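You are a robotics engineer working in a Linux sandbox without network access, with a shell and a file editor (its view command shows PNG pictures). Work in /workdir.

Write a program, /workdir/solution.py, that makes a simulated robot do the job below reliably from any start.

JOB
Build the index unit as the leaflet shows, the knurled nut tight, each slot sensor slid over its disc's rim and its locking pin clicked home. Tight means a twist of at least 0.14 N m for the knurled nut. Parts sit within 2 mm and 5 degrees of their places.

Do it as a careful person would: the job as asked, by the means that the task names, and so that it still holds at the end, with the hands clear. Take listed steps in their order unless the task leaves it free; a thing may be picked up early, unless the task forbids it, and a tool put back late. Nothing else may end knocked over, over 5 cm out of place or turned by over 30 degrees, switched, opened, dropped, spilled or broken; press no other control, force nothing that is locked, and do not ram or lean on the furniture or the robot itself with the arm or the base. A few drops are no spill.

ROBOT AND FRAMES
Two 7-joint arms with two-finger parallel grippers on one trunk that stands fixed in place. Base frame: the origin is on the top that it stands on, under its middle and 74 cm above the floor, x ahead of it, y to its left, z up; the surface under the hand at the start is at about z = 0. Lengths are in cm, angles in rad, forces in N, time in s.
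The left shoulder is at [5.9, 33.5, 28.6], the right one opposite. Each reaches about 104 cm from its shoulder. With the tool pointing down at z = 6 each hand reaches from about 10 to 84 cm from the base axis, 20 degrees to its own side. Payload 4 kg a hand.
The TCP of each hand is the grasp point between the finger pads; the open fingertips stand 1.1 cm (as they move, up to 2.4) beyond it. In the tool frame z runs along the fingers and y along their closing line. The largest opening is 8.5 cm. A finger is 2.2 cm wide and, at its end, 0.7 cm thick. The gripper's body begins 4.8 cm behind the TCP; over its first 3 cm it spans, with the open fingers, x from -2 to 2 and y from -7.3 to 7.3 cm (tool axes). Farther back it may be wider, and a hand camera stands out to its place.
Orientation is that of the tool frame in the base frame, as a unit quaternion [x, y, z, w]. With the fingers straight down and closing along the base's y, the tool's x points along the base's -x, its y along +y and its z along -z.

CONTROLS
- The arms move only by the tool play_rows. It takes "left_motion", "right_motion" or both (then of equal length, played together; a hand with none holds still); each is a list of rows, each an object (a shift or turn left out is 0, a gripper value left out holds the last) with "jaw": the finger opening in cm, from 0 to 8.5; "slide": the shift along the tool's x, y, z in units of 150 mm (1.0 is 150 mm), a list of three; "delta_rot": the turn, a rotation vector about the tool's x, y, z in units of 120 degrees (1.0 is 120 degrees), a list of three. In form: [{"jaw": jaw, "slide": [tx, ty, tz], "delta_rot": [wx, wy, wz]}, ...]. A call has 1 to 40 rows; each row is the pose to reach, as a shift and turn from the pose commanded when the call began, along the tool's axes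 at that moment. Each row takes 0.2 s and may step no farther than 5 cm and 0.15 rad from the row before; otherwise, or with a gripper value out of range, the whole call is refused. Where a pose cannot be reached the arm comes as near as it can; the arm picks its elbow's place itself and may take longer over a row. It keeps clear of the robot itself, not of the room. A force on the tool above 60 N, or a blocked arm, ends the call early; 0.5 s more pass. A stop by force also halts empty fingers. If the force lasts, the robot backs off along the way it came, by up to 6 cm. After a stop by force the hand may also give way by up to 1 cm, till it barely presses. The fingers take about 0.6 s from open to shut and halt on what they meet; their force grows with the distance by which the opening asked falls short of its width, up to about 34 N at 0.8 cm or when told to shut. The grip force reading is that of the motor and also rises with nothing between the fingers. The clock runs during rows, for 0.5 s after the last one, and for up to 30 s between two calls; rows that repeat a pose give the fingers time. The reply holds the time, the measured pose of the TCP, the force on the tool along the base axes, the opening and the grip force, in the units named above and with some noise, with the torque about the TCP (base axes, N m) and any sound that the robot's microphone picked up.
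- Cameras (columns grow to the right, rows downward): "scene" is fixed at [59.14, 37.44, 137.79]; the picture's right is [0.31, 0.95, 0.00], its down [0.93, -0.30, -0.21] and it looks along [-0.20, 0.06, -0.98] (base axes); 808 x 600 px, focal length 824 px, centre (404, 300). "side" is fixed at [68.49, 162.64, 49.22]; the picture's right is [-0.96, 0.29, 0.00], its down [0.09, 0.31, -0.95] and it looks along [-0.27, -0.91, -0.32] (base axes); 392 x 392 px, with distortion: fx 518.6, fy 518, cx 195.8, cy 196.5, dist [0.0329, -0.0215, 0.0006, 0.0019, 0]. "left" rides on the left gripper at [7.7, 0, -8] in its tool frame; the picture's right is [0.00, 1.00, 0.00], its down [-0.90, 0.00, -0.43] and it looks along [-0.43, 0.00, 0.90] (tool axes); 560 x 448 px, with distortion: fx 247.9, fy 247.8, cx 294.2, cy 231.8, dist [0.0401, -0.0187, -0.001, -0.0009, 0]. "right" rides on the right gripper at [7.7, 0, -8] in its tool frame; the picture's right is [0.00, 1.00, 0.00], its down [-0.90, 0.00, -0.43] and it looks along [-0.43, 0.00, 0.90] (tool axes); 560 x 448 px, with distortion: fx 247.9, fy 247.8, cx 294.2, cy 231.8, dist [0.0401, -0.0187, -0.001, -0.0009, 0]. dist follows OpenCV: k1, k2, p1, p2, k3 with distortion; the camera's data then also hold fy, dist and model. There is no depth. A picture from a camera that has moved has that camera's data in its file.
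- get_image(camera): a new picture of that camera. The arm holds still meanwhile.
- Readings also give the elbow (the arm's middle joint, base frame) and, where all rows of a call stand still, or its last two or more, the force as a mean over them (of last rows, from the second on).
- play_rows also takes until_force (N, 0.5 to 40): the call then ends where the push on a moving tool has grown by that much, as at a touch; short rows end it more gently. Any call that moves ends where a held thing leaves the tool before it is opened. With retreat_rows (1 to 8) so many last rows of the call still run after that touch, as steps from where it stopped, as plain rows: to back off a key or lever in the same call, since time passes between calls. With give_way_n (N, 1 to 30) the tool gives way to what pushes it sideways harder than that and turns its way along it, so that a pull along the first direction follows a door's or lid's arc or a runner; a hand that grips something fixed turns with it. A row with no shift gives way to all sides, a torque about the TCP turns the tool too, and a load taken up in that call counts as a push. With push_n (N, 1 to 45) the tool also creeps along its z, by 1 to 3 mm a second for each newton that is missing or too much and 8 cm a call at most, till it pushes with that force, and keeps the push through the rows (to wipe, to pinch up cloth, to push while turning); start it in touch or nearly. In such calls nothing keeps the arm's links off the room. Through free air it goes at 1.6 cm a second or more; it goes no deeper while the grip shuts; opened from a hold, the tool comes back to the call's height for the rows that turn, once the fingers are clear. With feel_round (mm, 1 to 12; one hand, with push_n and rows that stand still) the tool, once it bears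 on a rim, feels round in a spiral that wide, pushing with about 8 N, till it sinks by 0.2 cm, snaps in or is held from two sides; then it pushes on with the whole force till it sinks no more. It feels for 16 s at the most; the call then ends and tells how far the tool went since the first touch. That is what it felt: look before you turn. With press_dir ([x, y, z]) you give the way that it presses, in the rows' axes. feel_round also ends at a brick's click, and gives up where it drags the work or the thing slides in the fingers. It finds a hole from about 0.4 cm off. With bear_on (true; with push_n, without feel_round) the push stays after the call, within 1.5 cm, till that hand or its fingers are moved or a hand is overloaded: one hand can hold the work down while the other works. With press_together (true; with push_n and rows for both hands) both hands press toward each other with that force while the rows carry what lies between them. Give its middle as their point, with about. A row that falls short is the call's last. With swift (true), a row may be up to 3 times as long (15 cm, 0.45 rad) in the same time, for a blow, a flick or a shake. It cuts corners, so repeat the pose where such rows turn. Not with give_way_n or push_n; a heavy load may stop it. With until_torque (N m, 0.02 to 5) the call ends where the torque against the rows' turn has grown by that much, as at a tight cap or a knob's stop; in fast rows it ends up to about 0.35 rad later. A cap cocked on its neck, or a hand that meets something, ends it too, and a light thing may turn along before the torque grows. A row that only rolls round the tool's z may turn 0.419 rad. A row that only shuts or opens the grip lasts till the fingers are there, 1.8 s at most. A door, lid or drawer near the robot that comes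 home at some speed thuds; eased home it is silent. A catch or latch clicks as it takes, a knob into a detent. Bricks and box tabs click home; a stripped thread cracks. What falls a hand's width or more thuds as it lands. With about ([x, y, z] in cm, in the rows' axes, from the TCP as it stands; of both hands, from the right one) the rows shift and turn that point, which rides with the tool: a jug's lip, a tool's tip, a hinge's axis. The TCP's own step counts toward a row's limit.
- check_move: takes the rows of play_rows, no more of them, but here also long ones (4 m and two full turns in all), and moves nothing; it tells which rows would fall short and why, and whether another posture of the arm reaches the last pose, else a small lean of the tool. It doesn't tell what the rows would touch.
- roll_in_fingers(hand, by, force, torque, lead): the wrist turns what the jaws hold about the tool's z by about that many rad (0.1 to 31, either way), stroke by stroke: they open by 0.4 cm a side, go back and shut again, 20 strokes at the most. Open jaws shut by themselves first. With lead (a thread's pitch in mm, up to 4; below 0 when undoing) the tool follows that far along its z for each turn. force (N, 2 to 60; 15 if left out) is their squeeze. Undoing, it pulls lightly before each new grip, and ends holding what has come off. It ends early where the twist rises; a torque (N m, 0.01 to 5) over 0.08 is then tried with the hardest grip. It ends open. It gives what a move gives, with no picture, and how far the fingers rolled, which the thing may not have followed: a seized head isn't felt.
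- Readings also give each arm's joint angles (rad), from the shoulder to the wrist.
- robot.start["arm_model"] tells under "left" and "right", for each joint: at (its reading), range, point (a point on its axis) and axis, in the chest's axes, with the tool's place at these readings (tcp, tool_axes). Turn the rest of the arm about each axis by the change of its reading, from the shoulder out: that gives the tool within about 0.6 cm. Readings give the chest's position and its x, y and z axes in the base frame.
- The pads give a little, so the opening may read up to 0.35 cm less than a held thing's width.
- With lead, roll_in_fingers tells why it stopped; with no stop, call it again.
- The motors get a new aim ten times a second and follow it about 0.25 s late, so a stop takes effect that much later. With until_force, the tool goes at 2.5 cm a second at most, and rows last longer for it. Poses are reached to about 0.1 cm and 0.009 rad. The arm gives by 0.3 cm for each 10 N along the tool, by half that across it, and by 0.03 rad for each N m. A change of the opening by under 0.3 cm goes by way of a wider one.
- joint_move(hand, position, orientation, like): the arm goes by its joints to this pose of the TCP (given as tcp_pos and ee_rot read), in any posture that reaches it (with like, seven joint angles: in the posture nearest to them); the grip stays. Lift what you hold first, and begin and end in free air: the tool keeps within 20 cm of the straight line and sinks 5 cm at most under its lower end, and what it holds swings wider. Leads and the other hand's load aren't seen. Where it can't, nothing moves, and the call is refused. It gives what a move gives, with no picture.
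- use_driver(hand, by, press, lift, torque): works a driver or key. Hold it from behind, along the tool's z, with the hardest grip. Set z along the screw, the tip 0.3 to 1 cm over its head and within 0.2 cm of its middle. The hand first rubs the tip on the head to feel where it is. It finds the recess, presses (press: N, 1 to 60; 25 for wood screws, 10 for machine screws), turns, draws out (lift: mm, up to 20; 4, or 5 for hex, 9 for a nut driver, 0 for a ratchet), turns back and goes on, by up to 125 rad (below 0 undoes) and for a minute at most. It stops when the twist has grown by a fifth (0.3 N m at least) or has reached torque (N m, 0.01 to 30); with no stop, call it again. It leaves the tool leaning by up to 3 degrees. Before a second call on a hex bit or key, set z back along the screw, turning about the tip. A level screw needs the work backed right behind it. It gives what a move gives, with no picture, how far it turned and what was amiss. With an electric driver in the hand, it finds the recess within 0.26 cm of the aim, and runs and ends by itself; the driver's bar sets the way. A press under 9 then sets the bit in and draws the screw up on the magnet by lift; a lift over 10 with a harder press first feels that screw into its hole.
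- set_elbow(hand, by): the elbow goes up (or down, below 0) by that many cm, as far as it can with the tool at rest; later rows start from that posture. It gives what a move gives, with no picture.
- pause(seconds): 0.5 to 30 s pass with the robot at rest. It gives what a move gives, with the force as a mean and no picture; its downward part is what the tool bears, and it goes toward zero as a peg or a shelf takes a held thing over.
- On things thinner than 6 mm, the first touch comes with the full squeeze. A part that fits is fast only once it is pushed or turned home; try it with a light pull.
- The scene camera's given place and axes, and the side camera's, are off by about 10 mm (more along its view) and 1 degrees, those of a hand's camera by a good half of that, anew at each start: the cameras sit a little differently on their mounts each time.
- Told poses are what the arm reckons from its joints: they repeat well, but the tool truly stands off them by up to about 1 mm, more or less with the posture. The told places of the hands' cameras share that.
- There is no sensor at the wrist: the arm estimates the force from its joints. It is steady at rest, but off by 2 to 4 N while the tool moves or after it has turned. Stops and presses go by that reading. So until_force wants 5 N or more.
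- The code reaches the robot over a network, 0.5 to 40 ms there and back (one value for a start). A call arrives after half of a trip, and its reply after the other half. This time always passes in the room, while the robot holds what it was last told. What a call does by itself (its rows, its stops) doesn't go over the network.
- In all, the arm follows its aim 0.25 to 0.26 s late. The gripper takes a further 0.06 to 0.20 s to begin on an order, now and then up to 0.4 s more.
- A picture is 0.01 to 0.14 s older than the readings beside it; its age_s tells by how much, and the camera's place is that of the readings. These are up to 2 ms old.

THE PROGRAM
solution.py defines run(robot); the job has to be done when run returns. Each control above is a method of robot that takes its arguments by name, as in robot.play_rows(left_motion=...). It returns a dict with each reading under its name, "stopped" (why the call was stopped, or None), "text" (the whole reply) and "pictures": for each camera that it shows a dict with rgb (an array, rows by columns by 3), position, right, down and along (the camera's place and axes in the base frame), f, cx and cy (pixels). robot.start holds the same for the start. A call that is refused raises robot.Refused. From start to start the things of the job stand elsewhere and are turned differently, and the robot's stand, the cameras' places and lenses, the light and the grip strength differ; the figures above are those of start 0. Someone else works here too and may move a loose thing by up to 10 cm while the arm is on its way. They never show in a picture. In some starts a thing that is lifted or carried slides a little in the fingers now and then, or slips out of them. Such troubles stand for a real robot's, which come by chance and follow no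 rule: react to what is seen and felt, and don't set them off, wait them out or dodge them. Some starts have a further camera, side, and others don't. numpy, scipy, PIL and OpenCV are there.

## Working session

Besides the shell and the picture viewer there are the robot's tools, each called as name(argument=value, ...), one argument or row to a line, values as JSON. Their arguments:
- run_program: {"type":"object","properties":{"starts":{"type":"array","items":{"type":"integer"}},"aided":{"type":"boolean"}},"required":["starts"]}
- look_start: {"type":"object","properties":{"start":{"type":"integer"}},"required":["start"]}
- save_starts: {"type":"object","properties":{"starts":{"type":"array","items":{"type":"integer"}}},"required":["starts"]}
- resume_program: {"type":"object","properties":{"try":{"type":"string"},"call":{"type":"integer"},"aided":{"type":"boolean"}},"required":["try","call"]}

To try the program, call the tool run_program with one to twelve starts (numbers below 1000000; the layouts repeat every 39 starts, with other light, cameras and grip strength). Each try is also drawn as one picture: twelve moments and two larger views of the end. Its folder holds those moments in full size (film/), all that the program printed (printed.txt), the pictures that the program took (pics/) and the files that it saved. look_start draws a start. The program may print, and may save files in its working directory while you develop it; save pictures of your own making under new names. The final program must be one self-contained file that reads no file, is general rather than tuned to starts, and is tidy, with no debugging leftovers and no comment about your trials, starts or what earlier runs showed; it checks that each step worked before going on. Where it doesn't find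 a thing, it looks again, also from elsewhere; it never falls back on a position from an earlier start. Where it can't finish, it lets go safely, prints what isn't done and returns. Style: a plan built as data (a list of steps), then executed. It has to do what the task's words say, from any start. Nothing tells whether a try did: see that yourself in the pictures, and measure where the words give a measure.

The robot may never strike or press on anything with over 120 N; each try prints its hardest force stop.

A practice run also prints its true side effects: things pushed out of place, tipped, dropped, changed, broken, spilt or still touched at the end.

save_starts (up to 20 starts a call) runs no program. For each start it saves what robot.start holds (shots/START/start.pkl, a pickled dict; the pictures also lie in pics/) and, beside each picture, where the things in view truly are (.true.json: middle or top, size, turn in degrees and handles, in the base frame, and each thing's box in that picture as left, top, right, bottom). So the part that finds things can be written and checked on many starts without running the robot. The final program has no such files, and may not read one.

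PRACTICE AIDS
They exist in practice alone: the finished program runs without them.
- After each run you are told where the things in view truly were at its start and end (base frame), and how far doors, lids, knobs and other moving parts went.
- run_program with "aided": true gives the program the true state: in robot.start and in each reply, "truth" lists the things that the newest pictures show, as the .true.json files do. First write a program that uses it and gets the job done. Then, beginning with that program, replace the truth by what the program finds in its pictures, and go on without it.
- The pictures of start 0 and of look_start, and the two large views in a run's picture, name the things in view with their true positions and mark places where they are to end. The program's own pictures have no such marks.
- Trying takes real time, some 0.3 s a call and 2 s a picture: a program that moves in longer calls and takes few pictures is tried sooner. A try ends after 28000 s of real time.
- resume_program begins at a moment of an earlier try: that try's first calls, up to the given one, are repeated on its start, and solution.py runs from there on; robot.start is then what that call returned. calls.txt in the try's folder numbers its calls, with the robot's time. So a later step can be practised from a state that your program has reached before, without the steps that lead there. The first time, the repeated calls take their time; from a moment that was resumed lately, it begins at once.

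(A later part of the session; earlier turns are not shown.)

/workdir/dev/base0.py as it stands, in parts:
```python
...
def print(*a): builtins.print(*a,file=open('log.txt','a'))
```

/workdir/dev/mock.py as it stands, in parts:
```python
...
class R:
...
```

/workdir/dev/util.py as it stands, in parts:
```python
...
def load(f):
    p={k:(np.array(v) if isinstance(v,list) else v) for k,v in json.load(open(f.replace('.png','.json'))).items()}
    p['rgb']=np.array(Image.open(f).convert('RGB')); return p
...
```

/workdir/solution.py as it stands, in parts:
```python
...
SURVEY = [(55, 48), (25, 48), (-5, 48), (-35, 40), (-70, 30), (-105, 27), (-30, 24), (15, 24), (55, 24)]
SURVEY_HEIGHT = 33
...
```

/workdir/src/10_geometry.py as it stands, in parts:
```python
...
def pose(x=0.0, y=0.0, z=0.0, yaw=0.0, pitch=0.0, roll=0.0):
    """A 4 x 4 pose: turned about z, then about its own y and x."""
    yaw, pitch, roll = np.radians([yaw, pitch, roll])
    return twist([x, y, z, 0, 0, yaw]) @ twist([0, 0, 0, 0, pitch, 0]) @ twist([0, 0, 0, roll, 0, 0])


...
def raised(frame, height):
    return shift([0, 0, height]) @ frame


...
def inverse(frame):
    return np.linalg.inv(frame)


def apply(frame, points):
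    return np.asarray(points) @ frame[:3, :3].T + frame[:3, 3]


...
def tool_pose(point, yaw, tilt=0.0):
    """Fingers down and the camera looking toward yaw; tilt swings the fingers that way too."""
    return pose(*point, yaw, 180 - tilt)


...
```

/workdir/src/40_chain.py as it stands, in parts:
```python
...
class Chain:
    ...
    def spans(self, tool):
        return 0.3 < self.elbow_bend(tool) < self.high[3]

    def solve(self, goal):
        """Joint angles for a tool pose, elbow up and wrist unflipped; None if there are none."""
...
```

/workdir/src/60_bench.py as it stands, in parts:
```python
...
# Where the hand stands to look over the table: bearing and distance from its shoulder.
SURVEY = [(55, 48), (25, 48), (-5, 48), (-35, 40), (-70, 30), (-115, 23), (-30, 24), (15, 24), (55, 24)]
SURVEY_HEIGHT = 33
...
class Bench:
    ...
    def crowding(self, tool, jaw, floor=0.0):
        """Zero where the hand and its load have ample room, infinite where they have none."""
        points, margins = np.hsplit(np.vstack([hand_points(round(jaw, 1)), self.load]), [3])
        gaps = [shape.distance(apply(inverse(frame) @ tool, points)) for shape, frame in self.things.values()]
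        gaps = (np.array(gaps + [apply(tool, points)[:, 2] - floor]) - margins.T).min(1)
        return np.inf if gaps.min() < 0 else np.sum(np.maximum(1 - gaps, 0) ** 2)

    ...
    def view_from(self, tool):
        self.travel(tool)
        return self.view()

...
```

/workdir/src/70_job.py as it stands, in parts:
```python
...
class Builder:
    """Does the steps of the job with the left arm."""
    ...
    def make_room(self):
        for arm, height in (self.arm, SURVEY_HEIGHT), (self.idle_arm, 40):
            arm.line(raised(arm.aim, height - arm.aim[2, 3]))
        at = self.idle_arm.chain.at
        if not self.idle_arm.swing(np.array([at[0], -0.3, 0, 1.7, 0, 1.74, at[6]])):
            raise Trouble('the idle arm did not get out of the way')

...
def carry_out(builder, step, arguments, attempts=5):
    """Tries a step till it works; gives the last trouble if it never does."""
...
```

```bash
cd /workdir && cat src/70_job.py; cat dev/wrap.py dev/mock.py dev/all.sh dev/build.sh dev/lib.py
```

```text
# --------------------------------------------------------------------- job

class Part(NamedTuple):
    name: str
    shape: Shape
    kind: str  # round: fits at any turn; keyed: has a D bore; sliding: goes in along its channel
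    seat: np.ndarray  # its place on the plate
    entry: float  # how far above its seat it may first meet something
    width: float  # across the grip
    grip: float  # the fingertips' height above its foot
    push: float = 9  # the force that seats it, N


PARTS = [
    Part('bearing', BEARING, 'round', pose(z=1.7), 0.8, 3.2, 0.95, 12),
    Part('shaft', SHAFT, 'round', pose(z=1.8), 1.5, 1.15, 3.0),
    Part('pulley', PULLEY, 'keyed', pose(z=4.1), 5.9, 4.0, 0.3),
    Part('slotted disc', SLOTTED_DISC, 'keyed', pose(z=5.9), 4.1, 2.4, 0.33),
    Part('spacer', SPACER, 'round', pose(z=7.0), 3.0, 2.0, 0.2),
    Part('home disc', HOME_DISC, 'keyed', pose(z=8.0), 2.0, 2.4, 0.33),
    Part('nut', NUT, 'nut', pose(z=9.9), 0.1, 2.6, 0.35, 6),
    Part('short sensor', SHORT_SENSOR, 'sliding', pose(3.73, 0, 1.2), 0.3, 2.0, 3.4),
    Part('tall sensor', TALL_SENSOR, 'sliding', pose(-3.73, 0, 1.2, 180), 0.3, 2.0, 4.8),
    Part('first pin', PIN, 'round', pose(6.1, 0, 0.4), 1.8, 1.5, 2.1, 20),
    Part('second pin', PIN, 'round', pose(-6.1, 0, 0.4), 1.8, 1.5, 2.1, 20)]
PART = {part.name: part for part in PARTS}
# Colourful parts are found first, so that the plain ones are not taken for them.
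FINDING_ORDER = sorted(PARTS, key=lambda part: (part.shape.painted[0].paint == 'steel', -part.width))

TILTS = [0, 12, -12, 22, -22, 32, -32, 45, -45, 55, -55]
PAD = 1.1  # half a finger's width
RUN_IN = 2.5  # how far behind its seat a sensor is set down
STROKE, PITCH, NUT_HOME, NUT_PRESS = 260, 0.125, 9.15, 41
NUDGES = [(0, 0)] + [radius * unit(np.radians(angle)) for radius, step in ((0.1, 90), (0.2, 45), (0.32, 30))
                     for angle in range(0, 360, step)]


def slant(tool):
    return 180 - lean(tool)


def grasps(part, frame, tilt):
    """Tool poses with that tilt that grip the part; a fallen one is gripped so that it can be stood up."""
    corner = PAD * np.abs(unit(np.radians(tilt))).sum()
    upright, sliding = lean(frame) < 45, part.kind == 'sliding'
    point = apply(frame, [sliding * (0.55 if upright else -0.55), 0, part.grip + corner])
    if not upright:
        point[2] = apply(frame, part.shape.points)[:, 2].min() + 0.15 + corner
    first = heading(frame[:, 0 if upright else 2])
    return [tool_pose(point, first + yaw, tilt) @ pose(z=PAD - fingertip(part.width))
            for yaw in range(0, 360, 15 if upright and not sliding else 180)]


class Builder:
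    """Does the steps of the job with the left arm."""

    def __init__(self, robot):
        self.arm, self.idle_arm = Arm(robot, 'left'), Arm(robot, 'right')
        self.bench = Bench(self.arm)
        self.hold = None  # the held part's pose in the tool's frame
        self.flat = 0.0  # the shaft's turn on the plate

    def plate(self):
        return self.bench.frame('plate')

    def make_room(self):
        for arm, height in (self.arm, SURVEY_HEIGHT), (self.idle_arm, 40):
            arm.line(raised(arm.aim, height - arm.aim[2, 3]))
        at = self.idle_arm.chain.at
        if not self.idle_arm.swing(np.array([at[0], -0.3, 0, 1.7, 0, 1.74, at[6]])):
            raise Trouble('the idle arm did not get out of the way')

    def look_around(self):
        self.bench.get_bearings(FINDING_ORDER)

    # ---- finding a part

    def guesses(self, part):
        """Frames where the part may be: where it was last, then nearby, then anywhere."""
        bench = self.bench
        if part.name in bench.things:
            last = bench.frame(part.name)
            yield last
            views = [bench.view_over(last[:3, 3] * [1, 1, 0], 30, yaw) for yaw in (-90, 90)]
            for _, frame in sightings(part.shape, views, around(last, 16), bench.others(part.name))[:2]:
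                yield frame
        for _, frame in sightings(part.shape, bench.survey(), TABLE, bench.others(part.name))[:5]:
            yield frame

    def locate(self, part):
        """Notes where the part is; gives the close view that shows it."""
        for guess in self.guesses(part):
            middle = guess @ pose(z=part.shape.height / 2)
            view = self.bench.view_over(middle[:3, 3], 14 + part.shape.height / 2)
            for score, frame in sightings(part.shape, [view], around(middle, 6), self.bench.others(part.name))[:1]:
                if score > 0.25:
                    self.bench.things[part.name] = part.shape, frame
                    return view
        raise Trouble(f'the {part.name} was not found')

    # ---- choosing a grip

    def seats(self, part):
        seat = self.plate() @ part.seat
        if part.kind == 'keyed':
            return [seat @ pose(yaw=self.flat)]
        if part.kind == 'sliding':
            return [seat]
        return [seat @ pose(yaw=yaw) for yaw in range(0, 360, 15)]

    def seat_strain(self, part, seat, hold):
        tool = seat @ inverse(hold)
        if part.kind == 'nut':
            wound = wrap(heading(-tool[:, 0]) - self.bench.easy_yaw(seat[:, 3]))
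            if slant(tool) > 5 or abs(wound - STROKE / 2) > 8:
                return np.inf
        strain = self.bench.strain(tool, part.width + 1, (0, 2, part.entry + 3))
        if part.kind == 'sliding':
            strain = max(strain, self.bench.strain(seat @ pose(RUN_IN) @ inverse(hold), part.width, (0, 3)))
        return strain

    def rests(self, part):
        """Free places in front of the plate where a part can be stood up and gripped anew."""
        places = [self.plate() @ pose(x, y) for y, x in grid([-9, -13, -17], [-6, -12, 0, -18, 6, -24])]
        free = [place for place in places if self.arm.chain.spans(tool_pose(place[:3, 3], 0))
                and all(shape.distance(apply(inverse(frame) @ place, at_height(circle(2.5), 1))).min() > 2.5
                        for shape, frame in self.bench.others(part.name))]
        return [place @ pose(yaw=yaw) for place in free[:2] for yaw in range(0, 360, 30)]

    def rest_strain(self, part, place, hold):
        return self.bench.strain(place @ inverse(hold), part.width + 1, (0, 3))

    def choose(self, part, places, strain):
        """The easiest grip that takes the part to one of the places, and that place; or None."""
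        frame = self.bench.frame(part.name)
        best, choice, known = np.inf, None, {}
        for tilt in TILTS:
            if choice and abs(tilt) > slant(choice[0]) + 13:
                break
            for grasp in grasps(part, frame, tilt):
                hold = inverse(grasp) @ frame
                picking = self.bench.strain(grasp, part.width + 1.4, (0, 2, 5, 12)) + slant(grasp) / 20
                for place in places if picking < best else []:
                    tool = place @ inverse(hold)
                    key = tuple(tool.round(2).flat)
                    if key not in known:
                        known[key] = strain(part, place, hold) + slant(tool) / 20
                    if picking + known[key] < best:
                        best, choice = picking + known[key], (grasp, place)
        return choice

    # ---- handling

    def pick(self, part, grasp, first_view):
        arm, bench = self.arm, self.bench
        frame = bench.frame(part.name)
        arm.grip(part.width + 1.4)
        view = bench.view_from(raised(grasp, 2.5 + (lean(frame) < 45) * (part.shape.height - part.grip)))
        better = settle(part.shape, frame, [first_view, view], rise=0.3)
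        if likeness(part.shape, better, [view]) < 0.2:
            raise Trouble(f'the {part.name} is no longer there')
        grasp = better @ inverse(frame) @ grasp
        if not arm.line(grasp, 0.5, until_force=10) and apart(arm.aim, grasp) > 0.3:
            raise Trouble(f'the fingers met something above the {part.name}')
        arm.grip(0)
        if abs(arm.jaw() - part.width) > 0.4:
            raise Trouble(f'the fingers missed the {part.name}')
        self.hold = inverse(arm.tool()) @ better
        self.hold[1, 3] = (inverse(grasp) @ better)[1, 3]
        bench.load = at_height(apply(self.hold, part.shape.points), 0.3)
        del bench.things[part.name]

    def carry(self, part, place):
        """Brings the held part to just above the place, and sees how it sits in the fingers by now."""
        view = self.bench.view_from(raised(place, 1.5) @ inverse(self.hold))
        if abs(self.arm.jaw() - part.width) > 0.4:
            raise Trouble(f'the {part.name} slipped')
        self.hold = held_pose(part.shape, self.hold, view)

    def lower(self, place, height, force):
        """Lowers the held part from that height till it bears; tells how far above the place it stays."""
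        tool = place @ inverse(self.hold)
        self.arm.line(raised(tool, height), 0.5)
        self.arm.line(raised(tool, -0.2 - force / 20), 0.15, until_force=force)
        return self.arm.tool()[2, 3] - tool[2, 3]

    def let_go(self, part):
        if self.hold is not None:
            self.bench.things[part.name] = part.shape, self.arm.tool() @ self.hold
        self.hold, self.bench.load = None, self.bench.load[:0]
        self.arm.line(self.arm.tool())
        self.arm.grip(max(part.width, self.arm.jaw()) + 1)
        self.arm.line(raised(self.arm.aim, 2.5 + part.shape.height - part.grip), 1)

    def tries(self, part):
        """Small shifts and turns with which to feel for the way in."""
        if part.kind == 'sliding':
            return [pose(0, y) for y in (0, 0.08, -0.08, 0.16, -0.16, 0.24, -0.24)]
        turns = [side * angle for angle in range(12, 181, 12) for side in (1, -1)] * (part.kind == 'keyed')
        shifts, turns = [shift(nudge) for nudge in NUDGES], [pose(yaw=angle) for angle in turns]
        return shifts[:1] + turns[:2] + shifts[1:5] + turns[2:] + shifts[5:]

    def insert(self, part, seat):
        place = seat @ pose(RUN_IN * (part.kind == 'sliding'))
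        self.carry(part, raised(place, part.entry))
        gap = part.entry
        for attempt in self.tries(part):
            if np.isinf(self.bench.strain(place @ attempt @ inverse(self.hold), part.width, [gap])):
                continue
            gap = self.lower(place @ attempt, gap + 0.3, part.push)
            if gap < 0.13:
                break
            self.arm.line(raised(self.arm.aim, 0.3))
        else:
            raise Trouble(f'the {part.name} did not go in')
        if part.kind == 'keyed':
            self.flat += heading(attempt[:, 0])
        if part.kind == 'nut':
            self.arm.line(raised(self.arm.aim, -0.4))
            self.arm.turn(seat[:, 3], -STROKE, PITCH * STROKE / 360)
        if part.kind == 'sliding':
            self.arm.line(shift(-seat[:3, 0] * (RUN_IN + 0.15)) @ self.arm.aim, 0.2, until_force=15)

    def offset(self, part, seat, view):
        """How far from its seat the picture shows the part, along the way that it goes in."""
        moves = np.outer(np.arange(-1, 1, 0.02), seat[:3, 0 if part.kind == 'sliding' else 2])
        frame = best_fit(part.shape, [seat], moves, [view], self.bench.others(part.name))
        if likeness(part.shape, frame, [view], self.bench.others(part.name)) < 0.15:
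            raise Trouble(f'the {part.name} is not in its place')
        self.bench.things[part.name] = part.shape, frame
        return apart(frame, seat)

    # ---- the steps

    def fit(self, name):
        part = PART[name]
        for _ in range(3):
            view = self.locate(part)
            direct = self.choose(part, self.seats(part), self.seat_strain)
            choice = direct or self.choose(part, self.rests(part), self.rest_strain)
            if not choice:
                raise Trouble(f'the {name} cannot be gripped where it is')
            grasp, place = choice
            try:
                self.pick(part, grasp, view)
                if direct:
                    self.insert(part, place)
                else:
                    self.carry(part, place)
                    self.lower(place, 0.6, 6)
            finally:
                self.let_go(part)
            if direct:
                if self.offset(part, place, self.bench.view()) > 0.25:
                    raise Trouble(f'the {name} is not home')
                return
        raise Trouble(f'no grip takes the {name} to its place')

    def find_flat(self):
        bench, seat = self.bench, self.plate() @ PART['shaft'].seat
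        tools = [bench.vantage(apply(seat, [0, 0, 5]), yaw, 0, 28, 14) for yaw in (135, 45, -45, -135)]
        views = [bench.view_from(tool) for tool in tools if bench.can_stand(tool)]
        frame = best_fit(SHAFT, [seat @ pose(yaw=yaw) for yaw in range(0, 360, 2)], STAY, views)
        self.flat = heading((inverse(seat) @ frame)[:, 0])

    def over_nut(self, height, jaw, wound=STROKE / 2):
        """The tool's pose on the axis with the fingertips at that height above the plate's foot."""
        point = apply(self.plate(), [0, 0, height + fingertip(jaw)])
        return tool_pose(point, self.bench.easy_yaw(point) + wound)

    def turn_nut(self, height, angle, push):
        """One stroke with the fingers round the nut, whose foot is at that height."""
        arm, nut = self.arm, PART['nut']
        start = self.over_nut(height + nut.grip, nut.width, -angle / 2)
        self.bench.travel(raised(start, 3))
        arm.line(start, 1)
        arm.grip(0)
        arm.line(raised(start, -push / 20))
        arm.turn(start[:, 3], angle, -PITCH * angle / 360 * (push > 0))
        arm.line(raised(arm.aim, push / 20))
        arm.grip(nut.width + 1)
        arm.line(raised(arm.aim, 3))

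    def run_nut_down(self):
        """The push keeps the shaft from turning along."""
        seat = self.plate() @ pose(z=NUT_HOME)
        for _ in range(16):
            left = self.offset(PART['nut'], seat, self.bench.view())
            self.turn_nut(NUT_HOME + left, -STROKE, 8)
            if left < 0.07:
                return
        raise Trouble('the nut does not run down its thread')

    def tighten_nut(self):
        """Pressing on the nut brakes the shaft in its bearing, while the fingertips turn the nut."""
        arm, top = self.arm, self.over_nut(NUT_HOME + NUT.height, 1.45)
        self.bench.travel(raised(top, 2))
        arm.grip(1.45)
        arm.line(raised(top, 0.3))
        idle, depth, turn, firm = arm.reading('contact_force')[2], 1.0, 0, False
        sideways = np.zeros(2)
        while turn < 150:
            for _ in range(4):
                arm.line(shift(sideways) @ raised(turned(top, top[:, 3], -turn), -depth), 0.25)
                missing = NUT_PRESS + idle - arm.reading('contact_force')[2]
                sideways = np.clip(sideways + (top - arm.tool())[:2, 3], -0.6, 0.6)
                if abs(missing) < 2:
                    break
                depth = min(depth + missing / 25, 2.8)
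            firm = not arm.turn((shift(sideways) @ top)[:, 3], -50, pace=4, **{} if firm else {'until_torque': 0.15}) or firm
            turn += 50
        arm.line(raised(turned(top, top[:, 3], -turn), 2), 0.3)
        arm.grip(PART['nut'].width + 1)
        if not firm:
            raise Trouble('the nut did not resist')

    def aim_notch(self):
        seat = self.plate() @ PART['home disc'].seat
        for _ in range(4):
            view = self.bench.view_over(seat[:3, 3], 15)
            frame = best_fit(HOME_DISC, [seat @ pose(yaw=yaw) for yaw in range(360)], STAY, [view])
            error = heading((inverse(seat) @ frame)[:, 0])
            if abs(error) < 2.5:
                return
            self.turn_nut(NUT_HOME, -error, 0)
        raise Trouble('the notch does not face the stripe')


PLAN = [
    ('make room', Builder.make_room),
    ('find the parts', Builder.look_around),
    ('put the bearing into its housing', Builder.fit, 'bearing'),
    ('put the shaft into the bearing', Builder.fit, 'shaft'),
    ("find the shaft's flat", Builder.find_flat),
    ('put the pulley on the shaft', Builder.fit, 'pulley'),
    ('put the slotted disc on the shaft', Builder.fit, 'slotted disc'),
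    ('put the spacer on the shaft', Builder.fit, 'spacer'),
    ('put the home disc on the shaft', Builder.fit, 'home disc'),
    ('set the nut on the thread', Builder.fit, 'nut'),
    ('run the nut down', Builder.run_nut_down),
    ('tighten the nut', Builder.tighten_nut),
    ('turn the notch toward the stripe', Builder.aim_notch),
    ('slide the short sensor in', Builder.fit, 'short sensor'),
    ('slide the tall sensor in', Builder.fit, 'tall sensor'),
    ('pin the short sensor', Builder.fit, 'first pin'),
    ('pin the tall sensor', Builder.fit, 'second pin')]


def carry_out(builder, step, arguments, attempts=5):
    """Tries a step till it works; gives the last trouble if it never does."""
    for _ in range(attempts):
        try:
            return step(builder, *arguments)
        except Trouble as trouble:
            last = trouble
    return last


def run(robot):
    builder = Builder(robot)
    for number, (_, step, *arguments) in enumerate(PLAN):
        trouble = carry_out(builder, step, arguments)
        if trouble:
            print(f'Stopped, since {trouble}. Not done:', '; '.join(title for title, *_ in PLAN[number:]))
            return
    print('The index unit is built.')


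# ======================= development wrapper (not part of the final program)
import pickle, time, traceback, builtins
np.set_printoptions(suppress=True,precision=2,linewidth=220)
DEV=dict(truth=None,views=[],n=0,b=None,step='')
def log(*a): builtins.print(*a,file=open('log.txt','a'))
NAMES={'bearing':'ball bearing','shaft':'index shaft','pulley':'timing pulley','spacer':'spacer ring','nut':'knurled nut','short sensor':'short slot sensor','tall sensor':'tall slot sensor','first pin':'locking pin','second pin':'locking pin'}
def tr(name,near=None):
    c=[t for t in DEV['truth'] or [] if t['name']==NAMES.get(name,name)]
    if not c: return None
    return min(c,key=lambda t:0 if near is None else np.linalg.norm(np.array(t['centre'][:2])-near[:2]))
def ts(name,near=None):
    t=tr(name,near); return '' if t is None else f"TRUE {t['centre']} y{t['yaw']} t{t['tilt']} z{t['foot_top_z'][0]}"
def fs(F): return f"{F[:3,3]} y{heading(F[:,0]):.1f} l{lean(F):.1f}"
def tf(F): return f"{F[:3,3]} y{heading(F[:,1])-90:.0f} t{np.degrees(np.arcsin(-F[2,0])):.0f}"
_call=Arm.call
def call(self,control,goal,**k):
    DEV['n']+=1
    try: return _call(self,control,goal,**k)
    finally:
        r=self.reply; DEV['truth']=r.get('truth') or DEV['truth']
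        rows=k.get(self.side+'_motion'); o={a:b for a,b in k.items() if a.startswith('until')}
        if rows and 'jaw' in rows[0]: o['jaw']=round(rows[0]['jaw'],2)
        b=DEV['b']; nm=DEV.get('part')
        log('   .',DEV['n'],r['time_s'],'rows' if rows else 'swing',o or '',tf(goal),'err',(self.tool()-goal)[:3,3],'F',self.reading('contact_force'),self.reading('torque')[2],'w',self.jaw(),(r['stopped'] or '')[:40],r.get('heard') or '',ts(nm,goal[:3,3]) if nm else '')
Arm.call=call
_view=Arm.view
class Spy:
    def __init__(s,r): s.r=r
    def __getattr__(s,k): return getattr(s.r,k)
    def get_image(s,**k):
        g=s.r.get_image(**k); DEV['truth']=g.get('truth') or DEV['truth']; return g
def view(self,camera):
    DEV['n']+=1; v=_view(self,camera); b=DEV['b']
    who=[f.name for f in traceback.extract_stack() if f.name in vars(Builder) or f.name in('survey','get_bearings')]
    DEV['views'].append(dict(n=DEV['n'],who=who,part=DEV.get('part'),pic={k:x for k,x in v.picture.items() if k!='rgb'},png=cv2.imencode('.png',v.picture['rgb'])[1],tool=v.tool,jaw=v.jaw,cam=tuple(camera),truth=DEV['truth'],hold=b.hold,flat=b.flat,things={k:f for k,(s,f) in b.bench.things.items()}))
    log('   . view',len(DEV['views'])-1,'call',DEV['n'],who[-1]); return v
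Arm.view=view
def trace(cls,name,show):
    f=getattr(cls,name) if cls else globals()[name]
    def g(*a,**k):
        t=time.time(); r=f(*a,**k)
        try: log(' ',name,show(r,*a),f'({time.time()-t:.0f}s)')
        except Exception as e: log(' ',name,'??',e)
        return r
    setattr(cls,name,g) if cls else globals().__setitem__(name,g)
trace(None,'calibrate',lambda r,*a:f"{len(a[0])} {untwist(inverse(TOLD_MOUNT)@r[0].mount)*[1,1,1,57,57,57]} {r[0].gains} {fs(r[1])}")
trace(None,'sightings',lambda r,*a:str([k for k,v in globals().items() if v is a[0]][0])+' '+' | '.join(f'{s:.2f} {fs(F)}' for s,F in r[:2]))
trace(Builder,'locate',lambda r,b,p:fs(b.bench.frame(p.name))+' '+ts(p.name,b.bench.frame(p.name)[:3,3]))
trace(Builder,'choose',lambda r,b,p,*a:r and f"{tf(r[0])} -> {tf(r[1]@inverse(b.bench.frame(p.name))@r[0])}")
trace(Builder,'pick',lambda r,b,p,*a:f"hold {b.hold[:3,3]}")
trace(None,'held_pose',lambda r,s,h,*a:f"{(r-h)[:3,3]} {np.degrees(untwist(r@inverse(h))[3:])}")
trace(Builder,'lower',lambda r,b,*a:f"gap {r:.2f}")
trace(Builder,'offset',lambda r,b,p,seat,v:f"{(b.bench.frame(p.name)-seat)[:3,3]} like {likeness(p.shape,b.bench.frame(p.name),[v],b.bench.others(p.name)):.2f} "+ts(p.name,seat[:3,3]))
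_carry_out=carry_out
def carry_out(builder,step,arguments):
    DEV['b']=builder; DEV['part']=arguments[0] if arguments else 'nut' if 'nut' in step.__name__ else None
    def s(b,*a):
        log('STEP',step.__name__,*a,'call',DEV['n'],f"real {time.time()-DEV['t0']:.0f}")
        try:
            step(b,*a)
            if step.__name__=='find_flat':
                t=tr('shaft'); log('  flat',b.flat,t and wrap(t['yaw']-heading(b.plate()[:,0])))
                if t and CHEAT_FLAT: b.flat=wrap(t['yaw']-heading(b.plate()[:,0]))
        except Trouble as e: log('  TROUBLE',e); raise
    r=_carry_out(builder,s,arguments)
    if STOP_AFTER in (step.__name__,*arguments): raise KeyboardInterrupt
    return r
_run=run
def run(robot):
    DEV['t0']=time.time()
    try: _run(Spy(robot))
    except KeyboardInterrupt: pass
    except Exception: log(traceback.format_exc()); print('EXC')
    finally: log('END',DEV['n'],f"real {time.time()-DEV['t0']:.0f}"); pickle.dump(DEV['views'],open('views.pkl','wb'))
CHEAT_FLAT=False; STOP_AFTER=None
from lib import *
import lib
NAMES={'bearing':'ball bearing','shaft':'index shaft','pulley':'timing pulley','spacer':'spacer ring','nut':'knurled nut','short sensor':'short slot sensor','tall sensor':'tall slot sensor','first pin':'locking pin','second pin':'locking pin'}
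class R:
    Refused=KeyError
    def __init__(s,i): s.start=pickle.load(open(f'/workdir/shots/{i}/start.pkl','rb')); s.n=0
    def play_rows(s): pass
    joint_move=play_rows
def call(self,control,goal,**k):
    self.aim=goal; self.robot.n+=1; self.reply=dict(self.reply); return True
Arm.call=call; Arm.view=lambda *a:None
def grip(self,j): self.reply['left_gripper_width']=j
Arm.grip=grip
def tl(F): return int(round(np.degrees(np.arcsin(-F[2,0]))))
def world(i):
    b=Builder(R(i)); B=b.bench; L=layout(i); g=lambda n:[t for t in L if t['name']==n]
    b.make_room(); B.survey()
    bd=g('shaft board')[0]; P=pose(36,33.2,0,-135) if i in(26,35) else pose(bd['centre'][0]+10.9,bd['centre'][1]+18,0,-135)
    lf=(g('index unit leaflet')+[dict(centre=[62,26],yaw=-135)])[0]
    B.things.update(plate=(PLATE,P),leaflet=(EASEL,pose(*lf['centre'][:2],0,lf['yaw'])@pose(0,-9.65,.4,roll=60)))
    n=len([B.view_from(t) for t in [B.vantage(P[:3,3],*l) for l in CALIBRATION] if B.can_stand(t)])
    B.things['board']=BOARD,true_frame(bd)@pose(-.4)
    for p in PARTS:
        ts=g(NAMES.get(p.name,p.name))
        if len(ts)<=(p.name=='second pin'): continue
        t=ts[p.name=='second pin']; F=true_frame(t)
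        if t['tilt']>45: F=pose(*t['centre'][:2],0,t['yaw']+90)@pose(-1.8,0,.66,pitch=88)
        B.things[p.name]=p.shape,F
    return b,n
def one(b,p):
    B=b.bench; o=''
    for rep in range(3):
        F=B.frame(p.name); B.view_over(apply(F,[0,0,p.shape.height/2]),14+p.shape.height/2)
        d=b.choose(p,b.seats(p),b.seat_strain); c=d or b.choose(p,b.rests(p),b.rest_strain)
        if not c: raise Trouble(o+'NOGRIP')
        g,pl=c; hold=inverse(g)@F; b.arm.grip(p.width+1.4); o+=f"{tl(g)}"+('' if d else 'R')
        B.travel(raised(g,2.5+(lean(F)<45)*(p.shape.height-p.grip))); b.arm.aim=g; b.arm.grip(p.width); del B.things[p.name]
        B.load=at_height(apply(hold,p.shape.points),.3)
        B.travel(raised(pl@pose(RUN_IN*(bool(d) and p.kind=='sliding')),1.5+p.entry*bool(d))@inverse(hold))
        B.load=B.load[:0]; B.things[p.name]=p.shape,raised(pl,-.75*(bool(d) and p.kind=='nut')); b.arm.grip(p.width+1); b.arm.aim=raised(pl@inverse(hold),2.5+p.shape.height-p.grip)
        if d: return o
    raise Trouble(o+'LOOP')
if __name__=='__main__':
  for i in map(int,sys.argv[1:]):
    t0=time.time(); b,n=world(i); out=[]
    for p in PARTS:
        if p.name not in b.bench.things: out.append('?'); b.bench.things[p.name]=p.shape,b.plate()@p.seat; continue
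        if p.name=='pulley': b.flat=(i*77)%360
        try: out.append(one(b,p))
        except Trouble as e: out.append(f'[{p.name}:{e}]'); b.bench.load=b.bench.load[:0]; b.bench.things[p.name]=p.shape,b.plate()@p.seat; b.arm.aim=tool_pose([40,45,30],180)
    print(i,f'c{n}',*out,f'{time.time()-t0:.0f}s',flush=True)
#!/bin/bash
export OMP_NUM_THREADS=1 OPENBLAS_NUM_THREADS=1
cd /workdir/dev
python3 $1 $(seq 0 19) > /tmp/a.txt 2>&1 & python3 $1 $(seq 20 38) > /tmp/b.txt 2>&1; wait; cat /tmp/a.txt /tmp/b.txt
#!/bin/bash
# build.sh final | build.sh "python settings"
cd /workdir
if [ "$1" = final ]; then cat src/*.py > solution.py; else (cat src/*.py dev/wrap.py; echo "$1") > solution.py; fi
python3 -c "import solution" && wc -l solution.py; rm -rf __pycache__
import glob,pickle,sys,time
sys.path.insert(0,'/workdir/dev')
import __main__
for _f in sorted(glob.glob('/workdir/src/*.py')): exec(compile(open(_f).read(),_f,'exec'))
__main__.Camera=Camera
from util import sheet,crop
from lay import layout
from PIL import Image,ImageDraw
np.set_printoptions(suppress=True,precision=3,linewidth=200)
def told(p):
    C=shift(p['position']); C[:3,:3]=Rotation.from_matrix(np.c_[p['right'],p['down'],p['along']]).as_matrix(); return C
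def mkview(p,mount=TOLD_MOUNT,doubt=3,off=0):
    T=told(p)@inverse(TOLD_MOUNT); T[:3,3]-=off
    return View(p,T,p.get('w',8.5),mount._replace(margin=doubt) if isinstance(mount,tuple) else Camera(mount,margin=doubt))
def overlay(v,things,size=300,half=None,dots=True,gamma=1):
    P=np.vstack([v.outline(s,f)[1] for s,f in things])
    if not len(P): return Image.new('RGB',(size,size))
    c=np.round((P.max(0)+P.min(0))/2); h=half or int(np.ptp(P,axis=0).max()/2+7)
    im=crop(v.picture['rgb'],*c,h,size,gamma); d=ImageDraw.Draw(im)
    if dots:
        for u,w in (P-c+h+.5)*size/2/h: d.rectangle([u-.6,w-.6,u+.4,w+.4],fill=(255,0,255))
    return im
SH={'ball bearing':BEARING,'index shaft':SHAFT,'timing pulley':PULLEY,'slotted disc':SLOTTED_DISC,'spacer ring':SPACER,'home disc':HOME_DISC,'short slot sensor':SHORT_SENSOR,'tall slot sensor':TALL_SENSOR,'knurled nut':NUT,'locking pin':PIN,'shaft board':BOARD,'plate':PLATE}
def true_frame(t):
    F=pose(*t['centre'][:2],t['foot_top_z'][0],t['yaw'])
    return F@shift([-.95 if 'sensor' in t['name'] else -4 if 'board' in t['name'] else 0])
STARTS=[0,7,12,17,23,26,29,30,31,34,35,37]
def survey(i,mount=TOLD_MOUNT,doubt=20):
    s=pickle.load(open(f'/workdir/runs/025_start{i}/views.pkl','rb'))
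    off=np.mean([(told(p)@inverse(TOLD_MOUNT))[:3,3]-p['cmd'][:3,3] for p in s],0)
    return [mkview(p,mount,doubt,off) for p in s]
```

View /workdir/start0/pics/000_scene.png

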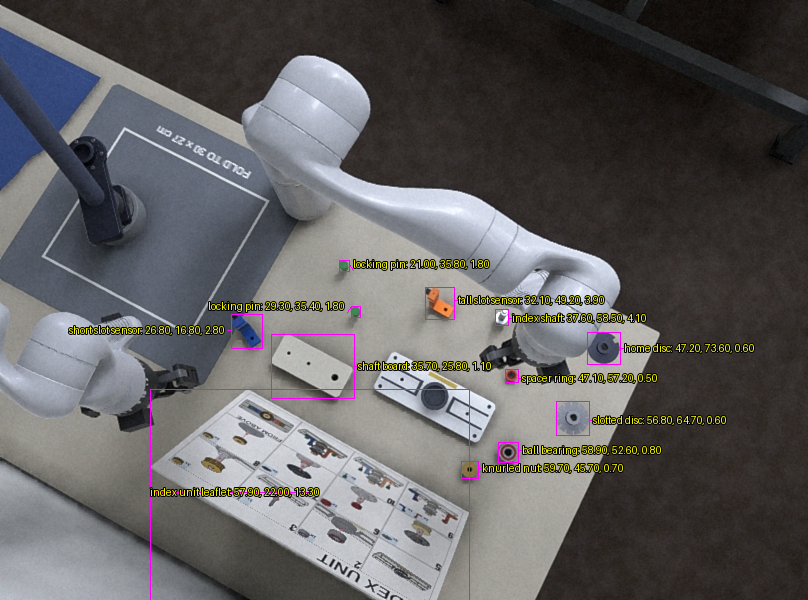

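```bash
cd /workdir/dev && cat > m2.py <<'E'
from mock import *
b=Builder(R(12)); B=b.bench; b.make_room()
for bearing,distance in SURVEY:
    place = apply(pose(*B.chain.shoulder[:2], SURVEY_HEIGHT, bearing), [distance, 0, 0])
    T=tool_pose(place,bearing-90)
    print(bearing,distance,place,B.chain.solve(T),B.crowding(T,8.5),B.chain.spans(T))
print(B.chain.low,B.chain.high)
E
python3 m2.py; cat survey0.py | head -40
```

```text
55 48 [33.542 72.329 33.   ] [-0.962  0.409  0.     1.265 -0.     1.468 -1.568] 0.0 True
25 48 [49.513 53.296 33.   ] [-0.439  0.409  0.     1.265 -0.     1.468 -1.568] 0.0 True
-5 48 [53.827 28.827 33.   ] [ 0.085  0.409  0.     1.265 -0.     1.468 -1.568] 0.0 True
-35 40 [38.776 10.067 33.   ] [ 0.608  0.218  0.001  1.536 -0.     1.388 -1.567] 0.0 True
-70 30 [16.271  4.819 33.   ] [ 1.22  -0.017  0.002  1.802  0.     1.356 -1.567] 0.0 True
-115 23 [-3.71  12.165 33.   ] [ 2.006 -0.188  0.003  1.95   0.001  1.38  -1.566] 0.13228982940020056 True
-30 24 [26.795 21.01  33.   ] [ 0.522 -0.163  0.003  1.931  0.001  1.374 -1.566] 0.0 True
15 24 [29.192 39.222 33.   ] [-0.263 -0.163  0.003  1.931  0.001  1.374 -1.566] 0.0 True
55 24 [19.776 52.67  33.   ] [-0.962 -0.163  0.003  1.931  0.001  1.374 -1.566] 0.0 True
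[-2.954 -2.099 -2.954  0.075 -2.954 -1.992 -2.754] [2.954 2.099 2.954 2.491 2.954 1.992 2.754]

import pickle
def run(robot):
    L=Chain(robot.start,'left'); Rr=Chain(robot.start,'right'); out=[]
    def jm(side,T,q):
        r=robot.joint_move(hand=side,position=list(T[:3,3]),orientation=list(Rotation.from_matrix(T[:3,:3]).as_quat()),like=list(q))
        print(r['time_s'],np.round(np.array(r[side+'_joint angles'])-q,2),r['stopped']); return r
    up=lambda h:[{'slide':[0,0,-h*i/4/15]} for i in range(1,5)]
    robot.play_rows(left_motion=up(33-robot.start['left_tcp_pos'][2]),right_motion=up(40-robot.start['right_tcp_pos'][2]))
    q=np.array([Rr.at[0],-.3,0,1.7,0,1.74,Rr.at[6]]); jm('right',Rr.forward(q)[0],q)
    for az,r in [(55,48),(25,48),(-5,48),(-35,40),(-70,30),(-105,27),(-30,24),(15,24),(55,24)]:
        T=tool_pose(apply(pose(*L.shoulder[:2],33,az),[r,0,0]),az-90); q=L.solve(T)
        res=jm('left',T,q); g=robot.get_image(camera='left'); p=g['pictures']['left']; p['cmd']=T; p['w']=8.5; p['truth']=g.get('truth'); out.append(p)
    pickle.dump(out,open('views.pkl','wb'))
```

```bash
cd /workdir && sed -i 's/(-70, 30), (-115, 23)/(-70, 28), (-105, 19)/' src/60_bench.py && time dev/all.sh mock.py
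```

```text
0 c9 0 0 0 0 0 0 0 0 0 -12 22 10s
1 c9 0 12 0 0 0 0 0 -22R0 0 -12 12 11s
2 c9 0 0 0 0 0 0 0 22R0 12 -12 22 11s
3 c9 0 12 0 0 0 0 0 12 0 22 22 10s
4 c9 0 0 0 0 0 0 0 -22R0 0 12 12 11s
5 c9 0 0 -12 0 0 0 0 0 12 -12 22 11s
6 c10 0 0 0 0 0 0 0 32 12 -12 12 12s
7 c8 22 0 12 0 0 0 0 [short sensor:there is no free way] [tall sensor:there is no free way] -45 22 12s
8 c9 22 22 0 0 0 0 0 0 32 0 12 10s
9 c10 0 0 0 0 0 0 0 22R0 0 -12 12 12s
10 c9 0 0 0 0 0 0 0 0 0 -45 12 13s
11 c9 0 12 22 0 0 0 0 0 22 -12 12 12s
12 c9 0 0 0 0 12 0 0 0 45 32 12 11s
13 c9 12 12 0 0 0 0 0 32R0 0 -45 12 12s
14 c9 0 22 0 0 0 0 0 0 12 -12 12 12s
15 c9 0 12 0 12 0 0 0 22R0 45R0 -12 12 14s
16 c9 0 0 0 0 0 0 0 22R0 0 -12 12 12s
17 c8 12 [shaft:there is no free way] -45 0 22 0 0 [short sensor:NOGRIP] 22R0 32 12 13s
18 c9 0 22 12 0 0 0 0 32R0 0 -12 12 13s
19 c9 22 0 0 0 0 0 0 12R0 22 0 12 11s
20 c10 0 0 0 0 0 0 0 12 0 -12 12 12s
21 c9 0 0 0 0 0 0 12R0 22R0 0 -12 12 14s
22 c9 0 32 12 0 0 0 0 0 22 -12 12 11s
23 c9 0 32 0 0 0 0 0 12 0 22 12 10s
24 c9 12 0 0 0 12 0 0 45R0 32R0 12 22 12s
25 c9 0 0 12 0 0 0 0 0 0 -12 32 10s
26 c9 0 12 0 0 12 0 0 12R0 32 0 12 11s
27 c9 0 12 0 12 0 0 0 0 0 12 22 10s
28 c10 0 0 0 0 0 0 0 22R0 0 -12 12 12s
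29 c9 0 0 32 0 0 12 0 -45R0 22 -45 12 11s
30 c9 0 0 0 0 0 0 -12R0 0 [tall sensor:NOGRIP] -12 12 15s
31 c10 0 22 0 0 0 0 0 0 0 -12 [second pin:NOGRIP] 11s
32 c9 0 12 0 0 0 0 0 22R0 0 12 12 11s
33 c9 0 0 32 0 0 0 12R0 0 22 -45 12 15s
34 c10 0 0 0 0 0 0 0 22R0 0 -12 12 13s
35 c9 0 0 22 12 22 0 0 0 -12 -45 [second pin:NOGRIP] 9s
36 c9 0 0 0 0 12 0 0 0 12 32 22 10s
37 c9 0 12 12 0 0 0 0 0 32R0 0 [second pin:there is no free way] 11s
38 c9 0 0 0 0 0 0 0 22R0 22 -12 12 13s
real	3m53.840s
user	7m32.368s
sys	0m0.481s
```

```bash
cd /workdir && dev/build.sh "CHEAT_FLAT=False" && cat dev/log.sh
```

```text
1238 solution.py
#!/bin/bash
cat $(ls -d /workdir/runs/* | tail -1)/log.txt
```

run_program(
  starts=[25],
  aided=true,
)

```text
start 25: the program ran to its end; ended at 311 s after 167 calls; force stops 0; side effects: none; picture: runs/027_start25/film.png
truly, at the start (base frame, cm): ball bearing middle [48.2, 57.3, 0.8], turned 12.0 degrees; index shaft middle [30.8, 30.8, 4.1], turned 108.0 degrees; timing pulley middle [22.9, 46.3, 0.9], turned -156.0 degrees; slotted disc middle [56.3, 50.1, 0.6], turned -100.0 degrees; spacer ring middle [30.3, 48.7, 0.5], turned -89.0 degrees; home disc middle [34.9, 58.7, 0.6], turned -112.0 degrees; short slot sensor middle [30.9, 40.8, 2.8], turned -177.0 degrees; tall slot sensor middle [38.7, 45.9, 3.9], turned -79.0 degrees; knurled nut middle [42.9, 54.0, 0.7], turned -67.0 degrees; locking pin middle [39.7, 28.7, 1.8], turned -80.0 degrees; locking pin middle [16.1, 25.2, 1.8], turned 36.0 degrees; index unit leaflet middle [57.1, 22.2, 13.3], turned -130.0 degrees; shaft board middle [32.2, 22.3, 1.1], turned -135.0 degrees
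truly, at the end (base frame, cm): ball bearing middle [43.1, 40.3, 2.5], turned -4.0 degrees; index shaft middle [30.8, 30.8, 4.1], turned 108.0 degrees; timing pulley middle [22.9, 46.3, 0.9], turned -156.0 degrees; slotted disc middle [56.3, 50.1, 0.6], turned -100.0 degrees; spacer ring middle [30.3, 48.7, 0.5], turned -89.0 degrees; home disc middle [34.9, 58.7, 0.6], turned -112.0 degrees; short slot sensor middle [30.9, 40.8, 2.8], turned -177.0 degrees; tall slot sensor middle [38.7, 45.9, 3.9], turned -79.0 degrees; knurled nut middle [42.9, 54.0, 0.7], turned -67.0 degrees; locking pin middle [39.7, 28.7, 1.8], turned -80.0 degrees; locking pin middle [16.1, 25.2, 1.8], turned 36.0 degrees
Stopped, since the bearing was not found. Not done: put the bearing into its housing; put the shaft into the bearing; find the shaft's flat; put the pulley on the shaft; put the slotted disc on the shaft; put the spacer on the shaft; put the home disc on the shaft; set the nut on the thread; run the nut down; tighten the nut; turn the notch toward the stripe; slide the short sensor in; slide the tall sensor in; pin the short sensor; pin the tall sensor
```

```bash
cd /workdir && dev/log.sh | grep -v '^   \.' | head -40; dev/log.sh | grep '^   \.' | sed -n 40,62p
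```

```text
STEP make_room call 0 real 0
STEP look_around call 3 real 4
  sightings PLATE 0.54 [42.28 40.    0.13] y-134.6 l0.0 | 0.02 [-7.67 30.01 -0.06] y-134.4 l0.0 (1s)
  calibrate 9 [ 0.39  0.7  -0.76  0.47  0.73  0.74] [0.91 0.94 0.9 ] [43.13 40.16  0.12] y-135.1 l0.0 (1s)
  calibrate 18 [ 0.38  0.57 -0.77  0.5   0.74  0.62] [0.96 0.99 0.95] [43.08 40.29  0.06] y-135.0 l0.0 (4s)
  sightings BOARD 0.78 [35.22 25.39 -0.02] y-135.1 l0.0 | 0.18 [22.96 46.3  -0.01] y23.8 l0.0 (5s)
  sightings PULLEY 0.79 [22.87 46.24 -0.05] y-0.3 l0.0 | 0.16 [42.8  54.01 -0.  ] y-0.1 l0.0 (0s)
  sightings BEARING 0.82 [48.19 57.22  0.03] y0.1 l0.0 | 0.31 [30.25 48.75 -0.01] y-0.2 l0.0 (0s)
  sightings NUT 0.84 [42.82 53.95  0.01] y-0.0 l0.0 | 0.05 [36.94 75.22 -0.  ] y-0.1 l0.0 (0s)
  sightings HOME_DISC 0.43 [34.87 58.62 -0.04] y-0.7 l0.0 | 0.10 [67.65 85.14 -0.  ] y-0.2 l0.0 (1s)
  sightings SPACER 0.88 [30.24 48.64  0.02] y-0.2 l0.0 | 0.03 [66.32 83.85  0.  ] y-0.0 l0.0 (0s)
  sightings SHORT_SENSOR 0.52 [31.79 40.77  0.  ] y-176.6 l0.0 | 0.09 [28.7  40.58  0.03] y3.1 l0.0 (2s)
  sightings TALL_SENSOR 0.54 [38.46 46.82 -0.01] y-79.0 l0.0 | 0.07 [37.54 45.07 -0.01] y-33.1 l0.0 (3s)
  sightings PIN 0.68 [39.64 28.69 -0.  ] y-0.1 l0.0 | 0.67 [16.06 25.13  0.02] y0.1 l0.0 (1s)
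  sightings PIN 0.67 [16.06 25.13  0.02] y0.1 l0.0 | 0.03 [14.98 27.68  0.65] y-90.7 l88.0 (1s)
  sightings SLOTTED_DISC 0.32 [56.16 50.02 -0.01] y-3.5 l0.0 | 0.06 [79.14 33.99 -0.  ] y0.5 l0.0 (3s)
  sightings SHAFT 0.39 [30.7  30.75 -0.03] y1.5 l0.0 | 0.28 [-7.32 53.56 -0.  ] y-0.4 l0.0 (5s)
STEP fit bearing call 40 real 112
  sightings BEARING 0.85 [48.22 57.23  0.02] y-0.3 l0.0 (0s)
  locate [48.22 57.23  0.02] y-0.3 l0.0 TRUE [48.2, 57.3, 0.8] y12.0 t0 z0.0 (30s)
  choose [48.22 57.23  3.29] y-150 t0 -> [43.08 40.29  5.04] y-165 t0 (1s)
  pick hold [ 0.01 -0.    3.26] (8s)
  held_pose [0. 0. 0.] [ 0. -0. -0.] (0s)
  TROUBLE the bearing did not go in
STEP fit bearing call 56 real 164
  sightings BEARING  (0s)
  sightings BEARING  (0s)
  sightings BEARING  (0s)
  TROUBLE the bearing was not found
STEP fit bearing call 82 real 220
  sightings BEARING  (0s)
  sightings BEARING  (0s)
  sightings BEARING 0.03 [77.42 74.76 -0.  ] y-0.1 l0.0 (0s)
  sightings BEARING  (0s)
  TROUBLE the bearing was not found
STEP fit bearing call 112 real 282
  sightings BEARING  (0s)
  sightings BEARING  (0s)
  sightings BEARING  (0s)
  TROUBLE the bearing was not found
   . view 17 call 40 get_bearings
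   . 41 93.7 rows  [43.37 39.79 12.  ] y61 t0 err [-0.04 -0.02  0.03] F [1.2, 0.3, 2.5] 0.17 w 8.53   TRUE [48.2, 57.3, 0.8] y12.0 t0 z0.0
   . 42 100.8 swing  [42.6  54.44 12.  ] y-150 t0 err [-0.01 -0.   -0.04] F [0.3, 1.9, 3.9] 0.36 w 8.53   TRUE [48.2, 57.3, 0.8] y12.0 t0 z0.0
   . 43 101.9 rows  [42.6  54.44  6.63] y-150 t0 err [-0.01 -0.03 -0.07] F [0.3, 0.8, 5.7] 0.46 w 8.53   TRUE [48.2, 57.3, 0.8] y12.0 t0 z0.0
   . view 18 call 44 locate
   . 45 104.4 rows {'jaw': 4.6} [42.6  54.44  6.63] y-150 t0 err [-0.01 -0.01 -0.01] F [0.4, 1.4, 6.1] 0.37 w 4.64   TRUE [48.2, 57.3, 0.8] y12.0 t0 z0.0
   . 46 105.7 swing  [48.22 57.23  6.44] y-150 t0 err [ 0.01  0.02 -0.01] F [0.9, 2.1, 3.1] 0.53 w 4.64   TRUE [48.2, 57.3, 0.8] y12.0 t0 z0.0
   . view 19 call 47 pick
   . 48 107.7 rows {'until_force': 10} [48.22 57.24  3.29] y-151 t0 err [0.02 0.01 0.01] F [1.0, 0.5, 1.0] -0.02 w 4.64   TRUE [48.2, 57.3, 0.8] y12.0 t0 z0.0
   . 49 108.6 rows {'jaw': 0.0} [48.22 57.24  3.29] y-151 t0 err [-0.    0.   -0.01] F [0.5, -0.2, 1.5] -0.08 w 3.21   TRUE [48.2, 57.3, 0.8] y12.0 t0 z0.0
   . 50 110.4 rows  [48.22 57.24 15.  ] y-151 t0 err [-0.01  0.    0.03] F [1.3, 1.4, 1.2] -0.01 w 3.21   TRUE [48.2, 57.3, 12.5] y12.0 t0 z11.7
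   . 51 112.0 swing  [43.08 40.29 15.  ] y-165 t0 err [ 0.   -0.02 -0.03] F [0.8, 0.1, -0.2] -0.06 w 3.21   TRUE [43.1, 40.3, 12.5] y-3.0 t0 z11.7
   . 52 113.3 rows  [43.08 40.29  7.33] y-165 t0 err [ 0.    0.02 -0.05] F [-1.0, -0.6, -0.8] 0.0 w 3.21   TRUE [43.1, 40.3, 4.8] y-3.0 t0 z4.0
   . view 20 call 53 carry
   . 54 114.1 rows  [43.08 40.31  7.28] y-165 t0 err [-0.01 -0.    0.04] F [-0.7, -0.1, -1.2] -0.09 w 3.21   TRUE [43.1, 40.3, 4.8] y-3.0 t0 z4.0
   . 55 115.0 rows {'jaw': 4.21} [43.08 40.31  7.28] y-165 t0 err [-0.    0.01  0.05] F [-0.8, -0.6, -0.2] -0.1 w 4.21   TRUE [43.1, 40.3, 2.5] y-4.0 t0 z1.7
   . 56 116.4 rows  [43.08 40.31 10.43] y-165 t0 err [0.03 0.02 0.06] F [-0.4, 0.4, 0.0] -0.01 w 4.21   TRUE [43.1, 40.3, 2.5] y-4.0 t0 z1.7
   . 57 117.6 swing  [36.89 39.47 10.62] y-169 t0 err [-0.07  0.02 -0.03] F [2.3, 1.0, 1.0] -0.03 w 4.21   TRUE [43.1, 40.3, 2.5] y-4.0 t0 z1.7
   . view 21 call 58 locate
   . 59 118.4 rows  [36.89 39.47 12.  ] y-169 t0 err [ 0.02 -0.02 -0.02] F [1.9, 0.5, 0.1] -0.18 w 4.21   TRUE [43.1, 40.3, 2.5] y-4.0 t0 z1.7
   . 60 124.0 swing  [42.5  45.18 20.94] y-259 t0 err [-0.01  0.02  0.01] F [1.3, 0.1, 0.8] -0.1 w 4.21   TRUE [43.1, 40.3, 2.5] y-4.0 t0 z1.7
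   . view 22 call 61 guesses
   . 62 134.5 swing  [43.65 35.41 20.94] y-79 t0 err [ 0.01  0.02 -0.02] F [-1.2, 0.2, -1.7] -0.28 w 4.21   TRUE [43.1, 40.3, 2.5] y-4.0 t0 z1.7
```

```bash
cd /workdir && python3 - <<'E'
p='src/70_job.py'; s=open(p).read()
s=s.replace("""        view = self.bench.view_from(raised(place, 1.5) @ inverse(self.hold))
""","""        view = self.bench.view_from(raised(place, 1.5) @ inverse(self.hold))
        self.bench.load = self.bench.load[:0]
""")
s=s.replace("attempts=5","attempts=ATTEMPTS").replace("TILTS = [","ATTEMPTS = 5\nTILTS = [")
s=s.replace("def carry_out(builder, step, arguments, attempts=ATTEMPTS):","def carry_out(builder, step, arguments):").replace("range(attempts)","range(ATTEMPTS)")
open(p,'w').write(s)
E
dev/build.sh "CHEAT_FLAT=False;ATTEMPTS=1"
```

```text
1240 solution.py
```

run_program(
  starts=[25],
  aided=true,
)

```text
start 25: the program ran to its end; ended at 256 s after 137 calls; force stops 0; side effects: none; picture: runs/028_start25/film.png
truly, at the start (base frame, cm): ball bearing middle [48.2, 57.3, 0.8], turned 12.0 degrees; index shaft middle [30.8, 30.8, 4.1], turned 108.0 degrees; timing pulley middle [22.9, 46.3, 0.9], turned -156.0 degrees; slotted disc middle [56.3, 50.1, 0.6], turned -100.0 degrees; spacer ring middle [30.3, 48.7, 0.5], turned -89.0 degrees; home disc middle [34.9, 58.7, 0.6], turned -112.0 degrees; short slot sensor middle [30.9, 40.8, 2.8], turned -177.0 degrees; tall slot sensor middle [38.7, 45.9, 3.9], turned -79.0 degrees; knurled nut middle [42.9, 54.0, 0.7], turned -67.0 degrees; locking pin middle [39.7, 28.7, 1.8], turned -80.0 degrees; locking pin middle [16.1, 25.2, 1.8], turned 36.0 degrees; index unit leaflet middle [57.1, 22.2, 13.3], turned -130.0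 degrees; shaft board middle [32.2, 22.3, 1.1], turned -135.0 degrees
truly, at the end (base frame, cm): ball bearing middle [43.1, 40.3, 2.5], turned -3.0 degrees; index shaft middle [43.1, 40.3, 5.9], turned 121.0 degrees; timing pulley middle [43.1, 40.4, 5.0], turned 117.0 degrees; slotted disc middle [65.2, 49.2, 0.6], turned -99.0 degrees; spacer ring middle [30.3, 48.7, 0.5], turned -89.0 degrees; home disc middle [34.9, 58.7, 0.6], turned -112.0 degrees; short slot sensor middle [30.9, 40.8, 2.8], turned -177.0 degrees; tall slot sensor middle [38.7, 45.9, 3.9], turned -79.0 degrees; knurled nut middle [42.9, 54.0, 0.7], turned -67.0 degrees; locking pin middle [39.7, 28.7, 1.8], turned -80.0 degrees; locking pin middle [16.1, 25.2, 1.8], turned 36.0 degrees; index unit leaflet middle [57.1, 22.2, 13.3], turned -130.0 degrees; shaft board middle [32.2, 22.3, 1.1], turned -135.0 degrees
Stopped, since the slotted disc is no longer there. Not done: put the slotted disc on the shaft; put the spacer on the shaft; put the home disc on the shaft; set the nut on the thread; run the nut down; tighten the nut; turn the notch toward the stripe; slide the short sensor in; slide the tall sensor in; pin the short sensor; pin the tall sensor
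```

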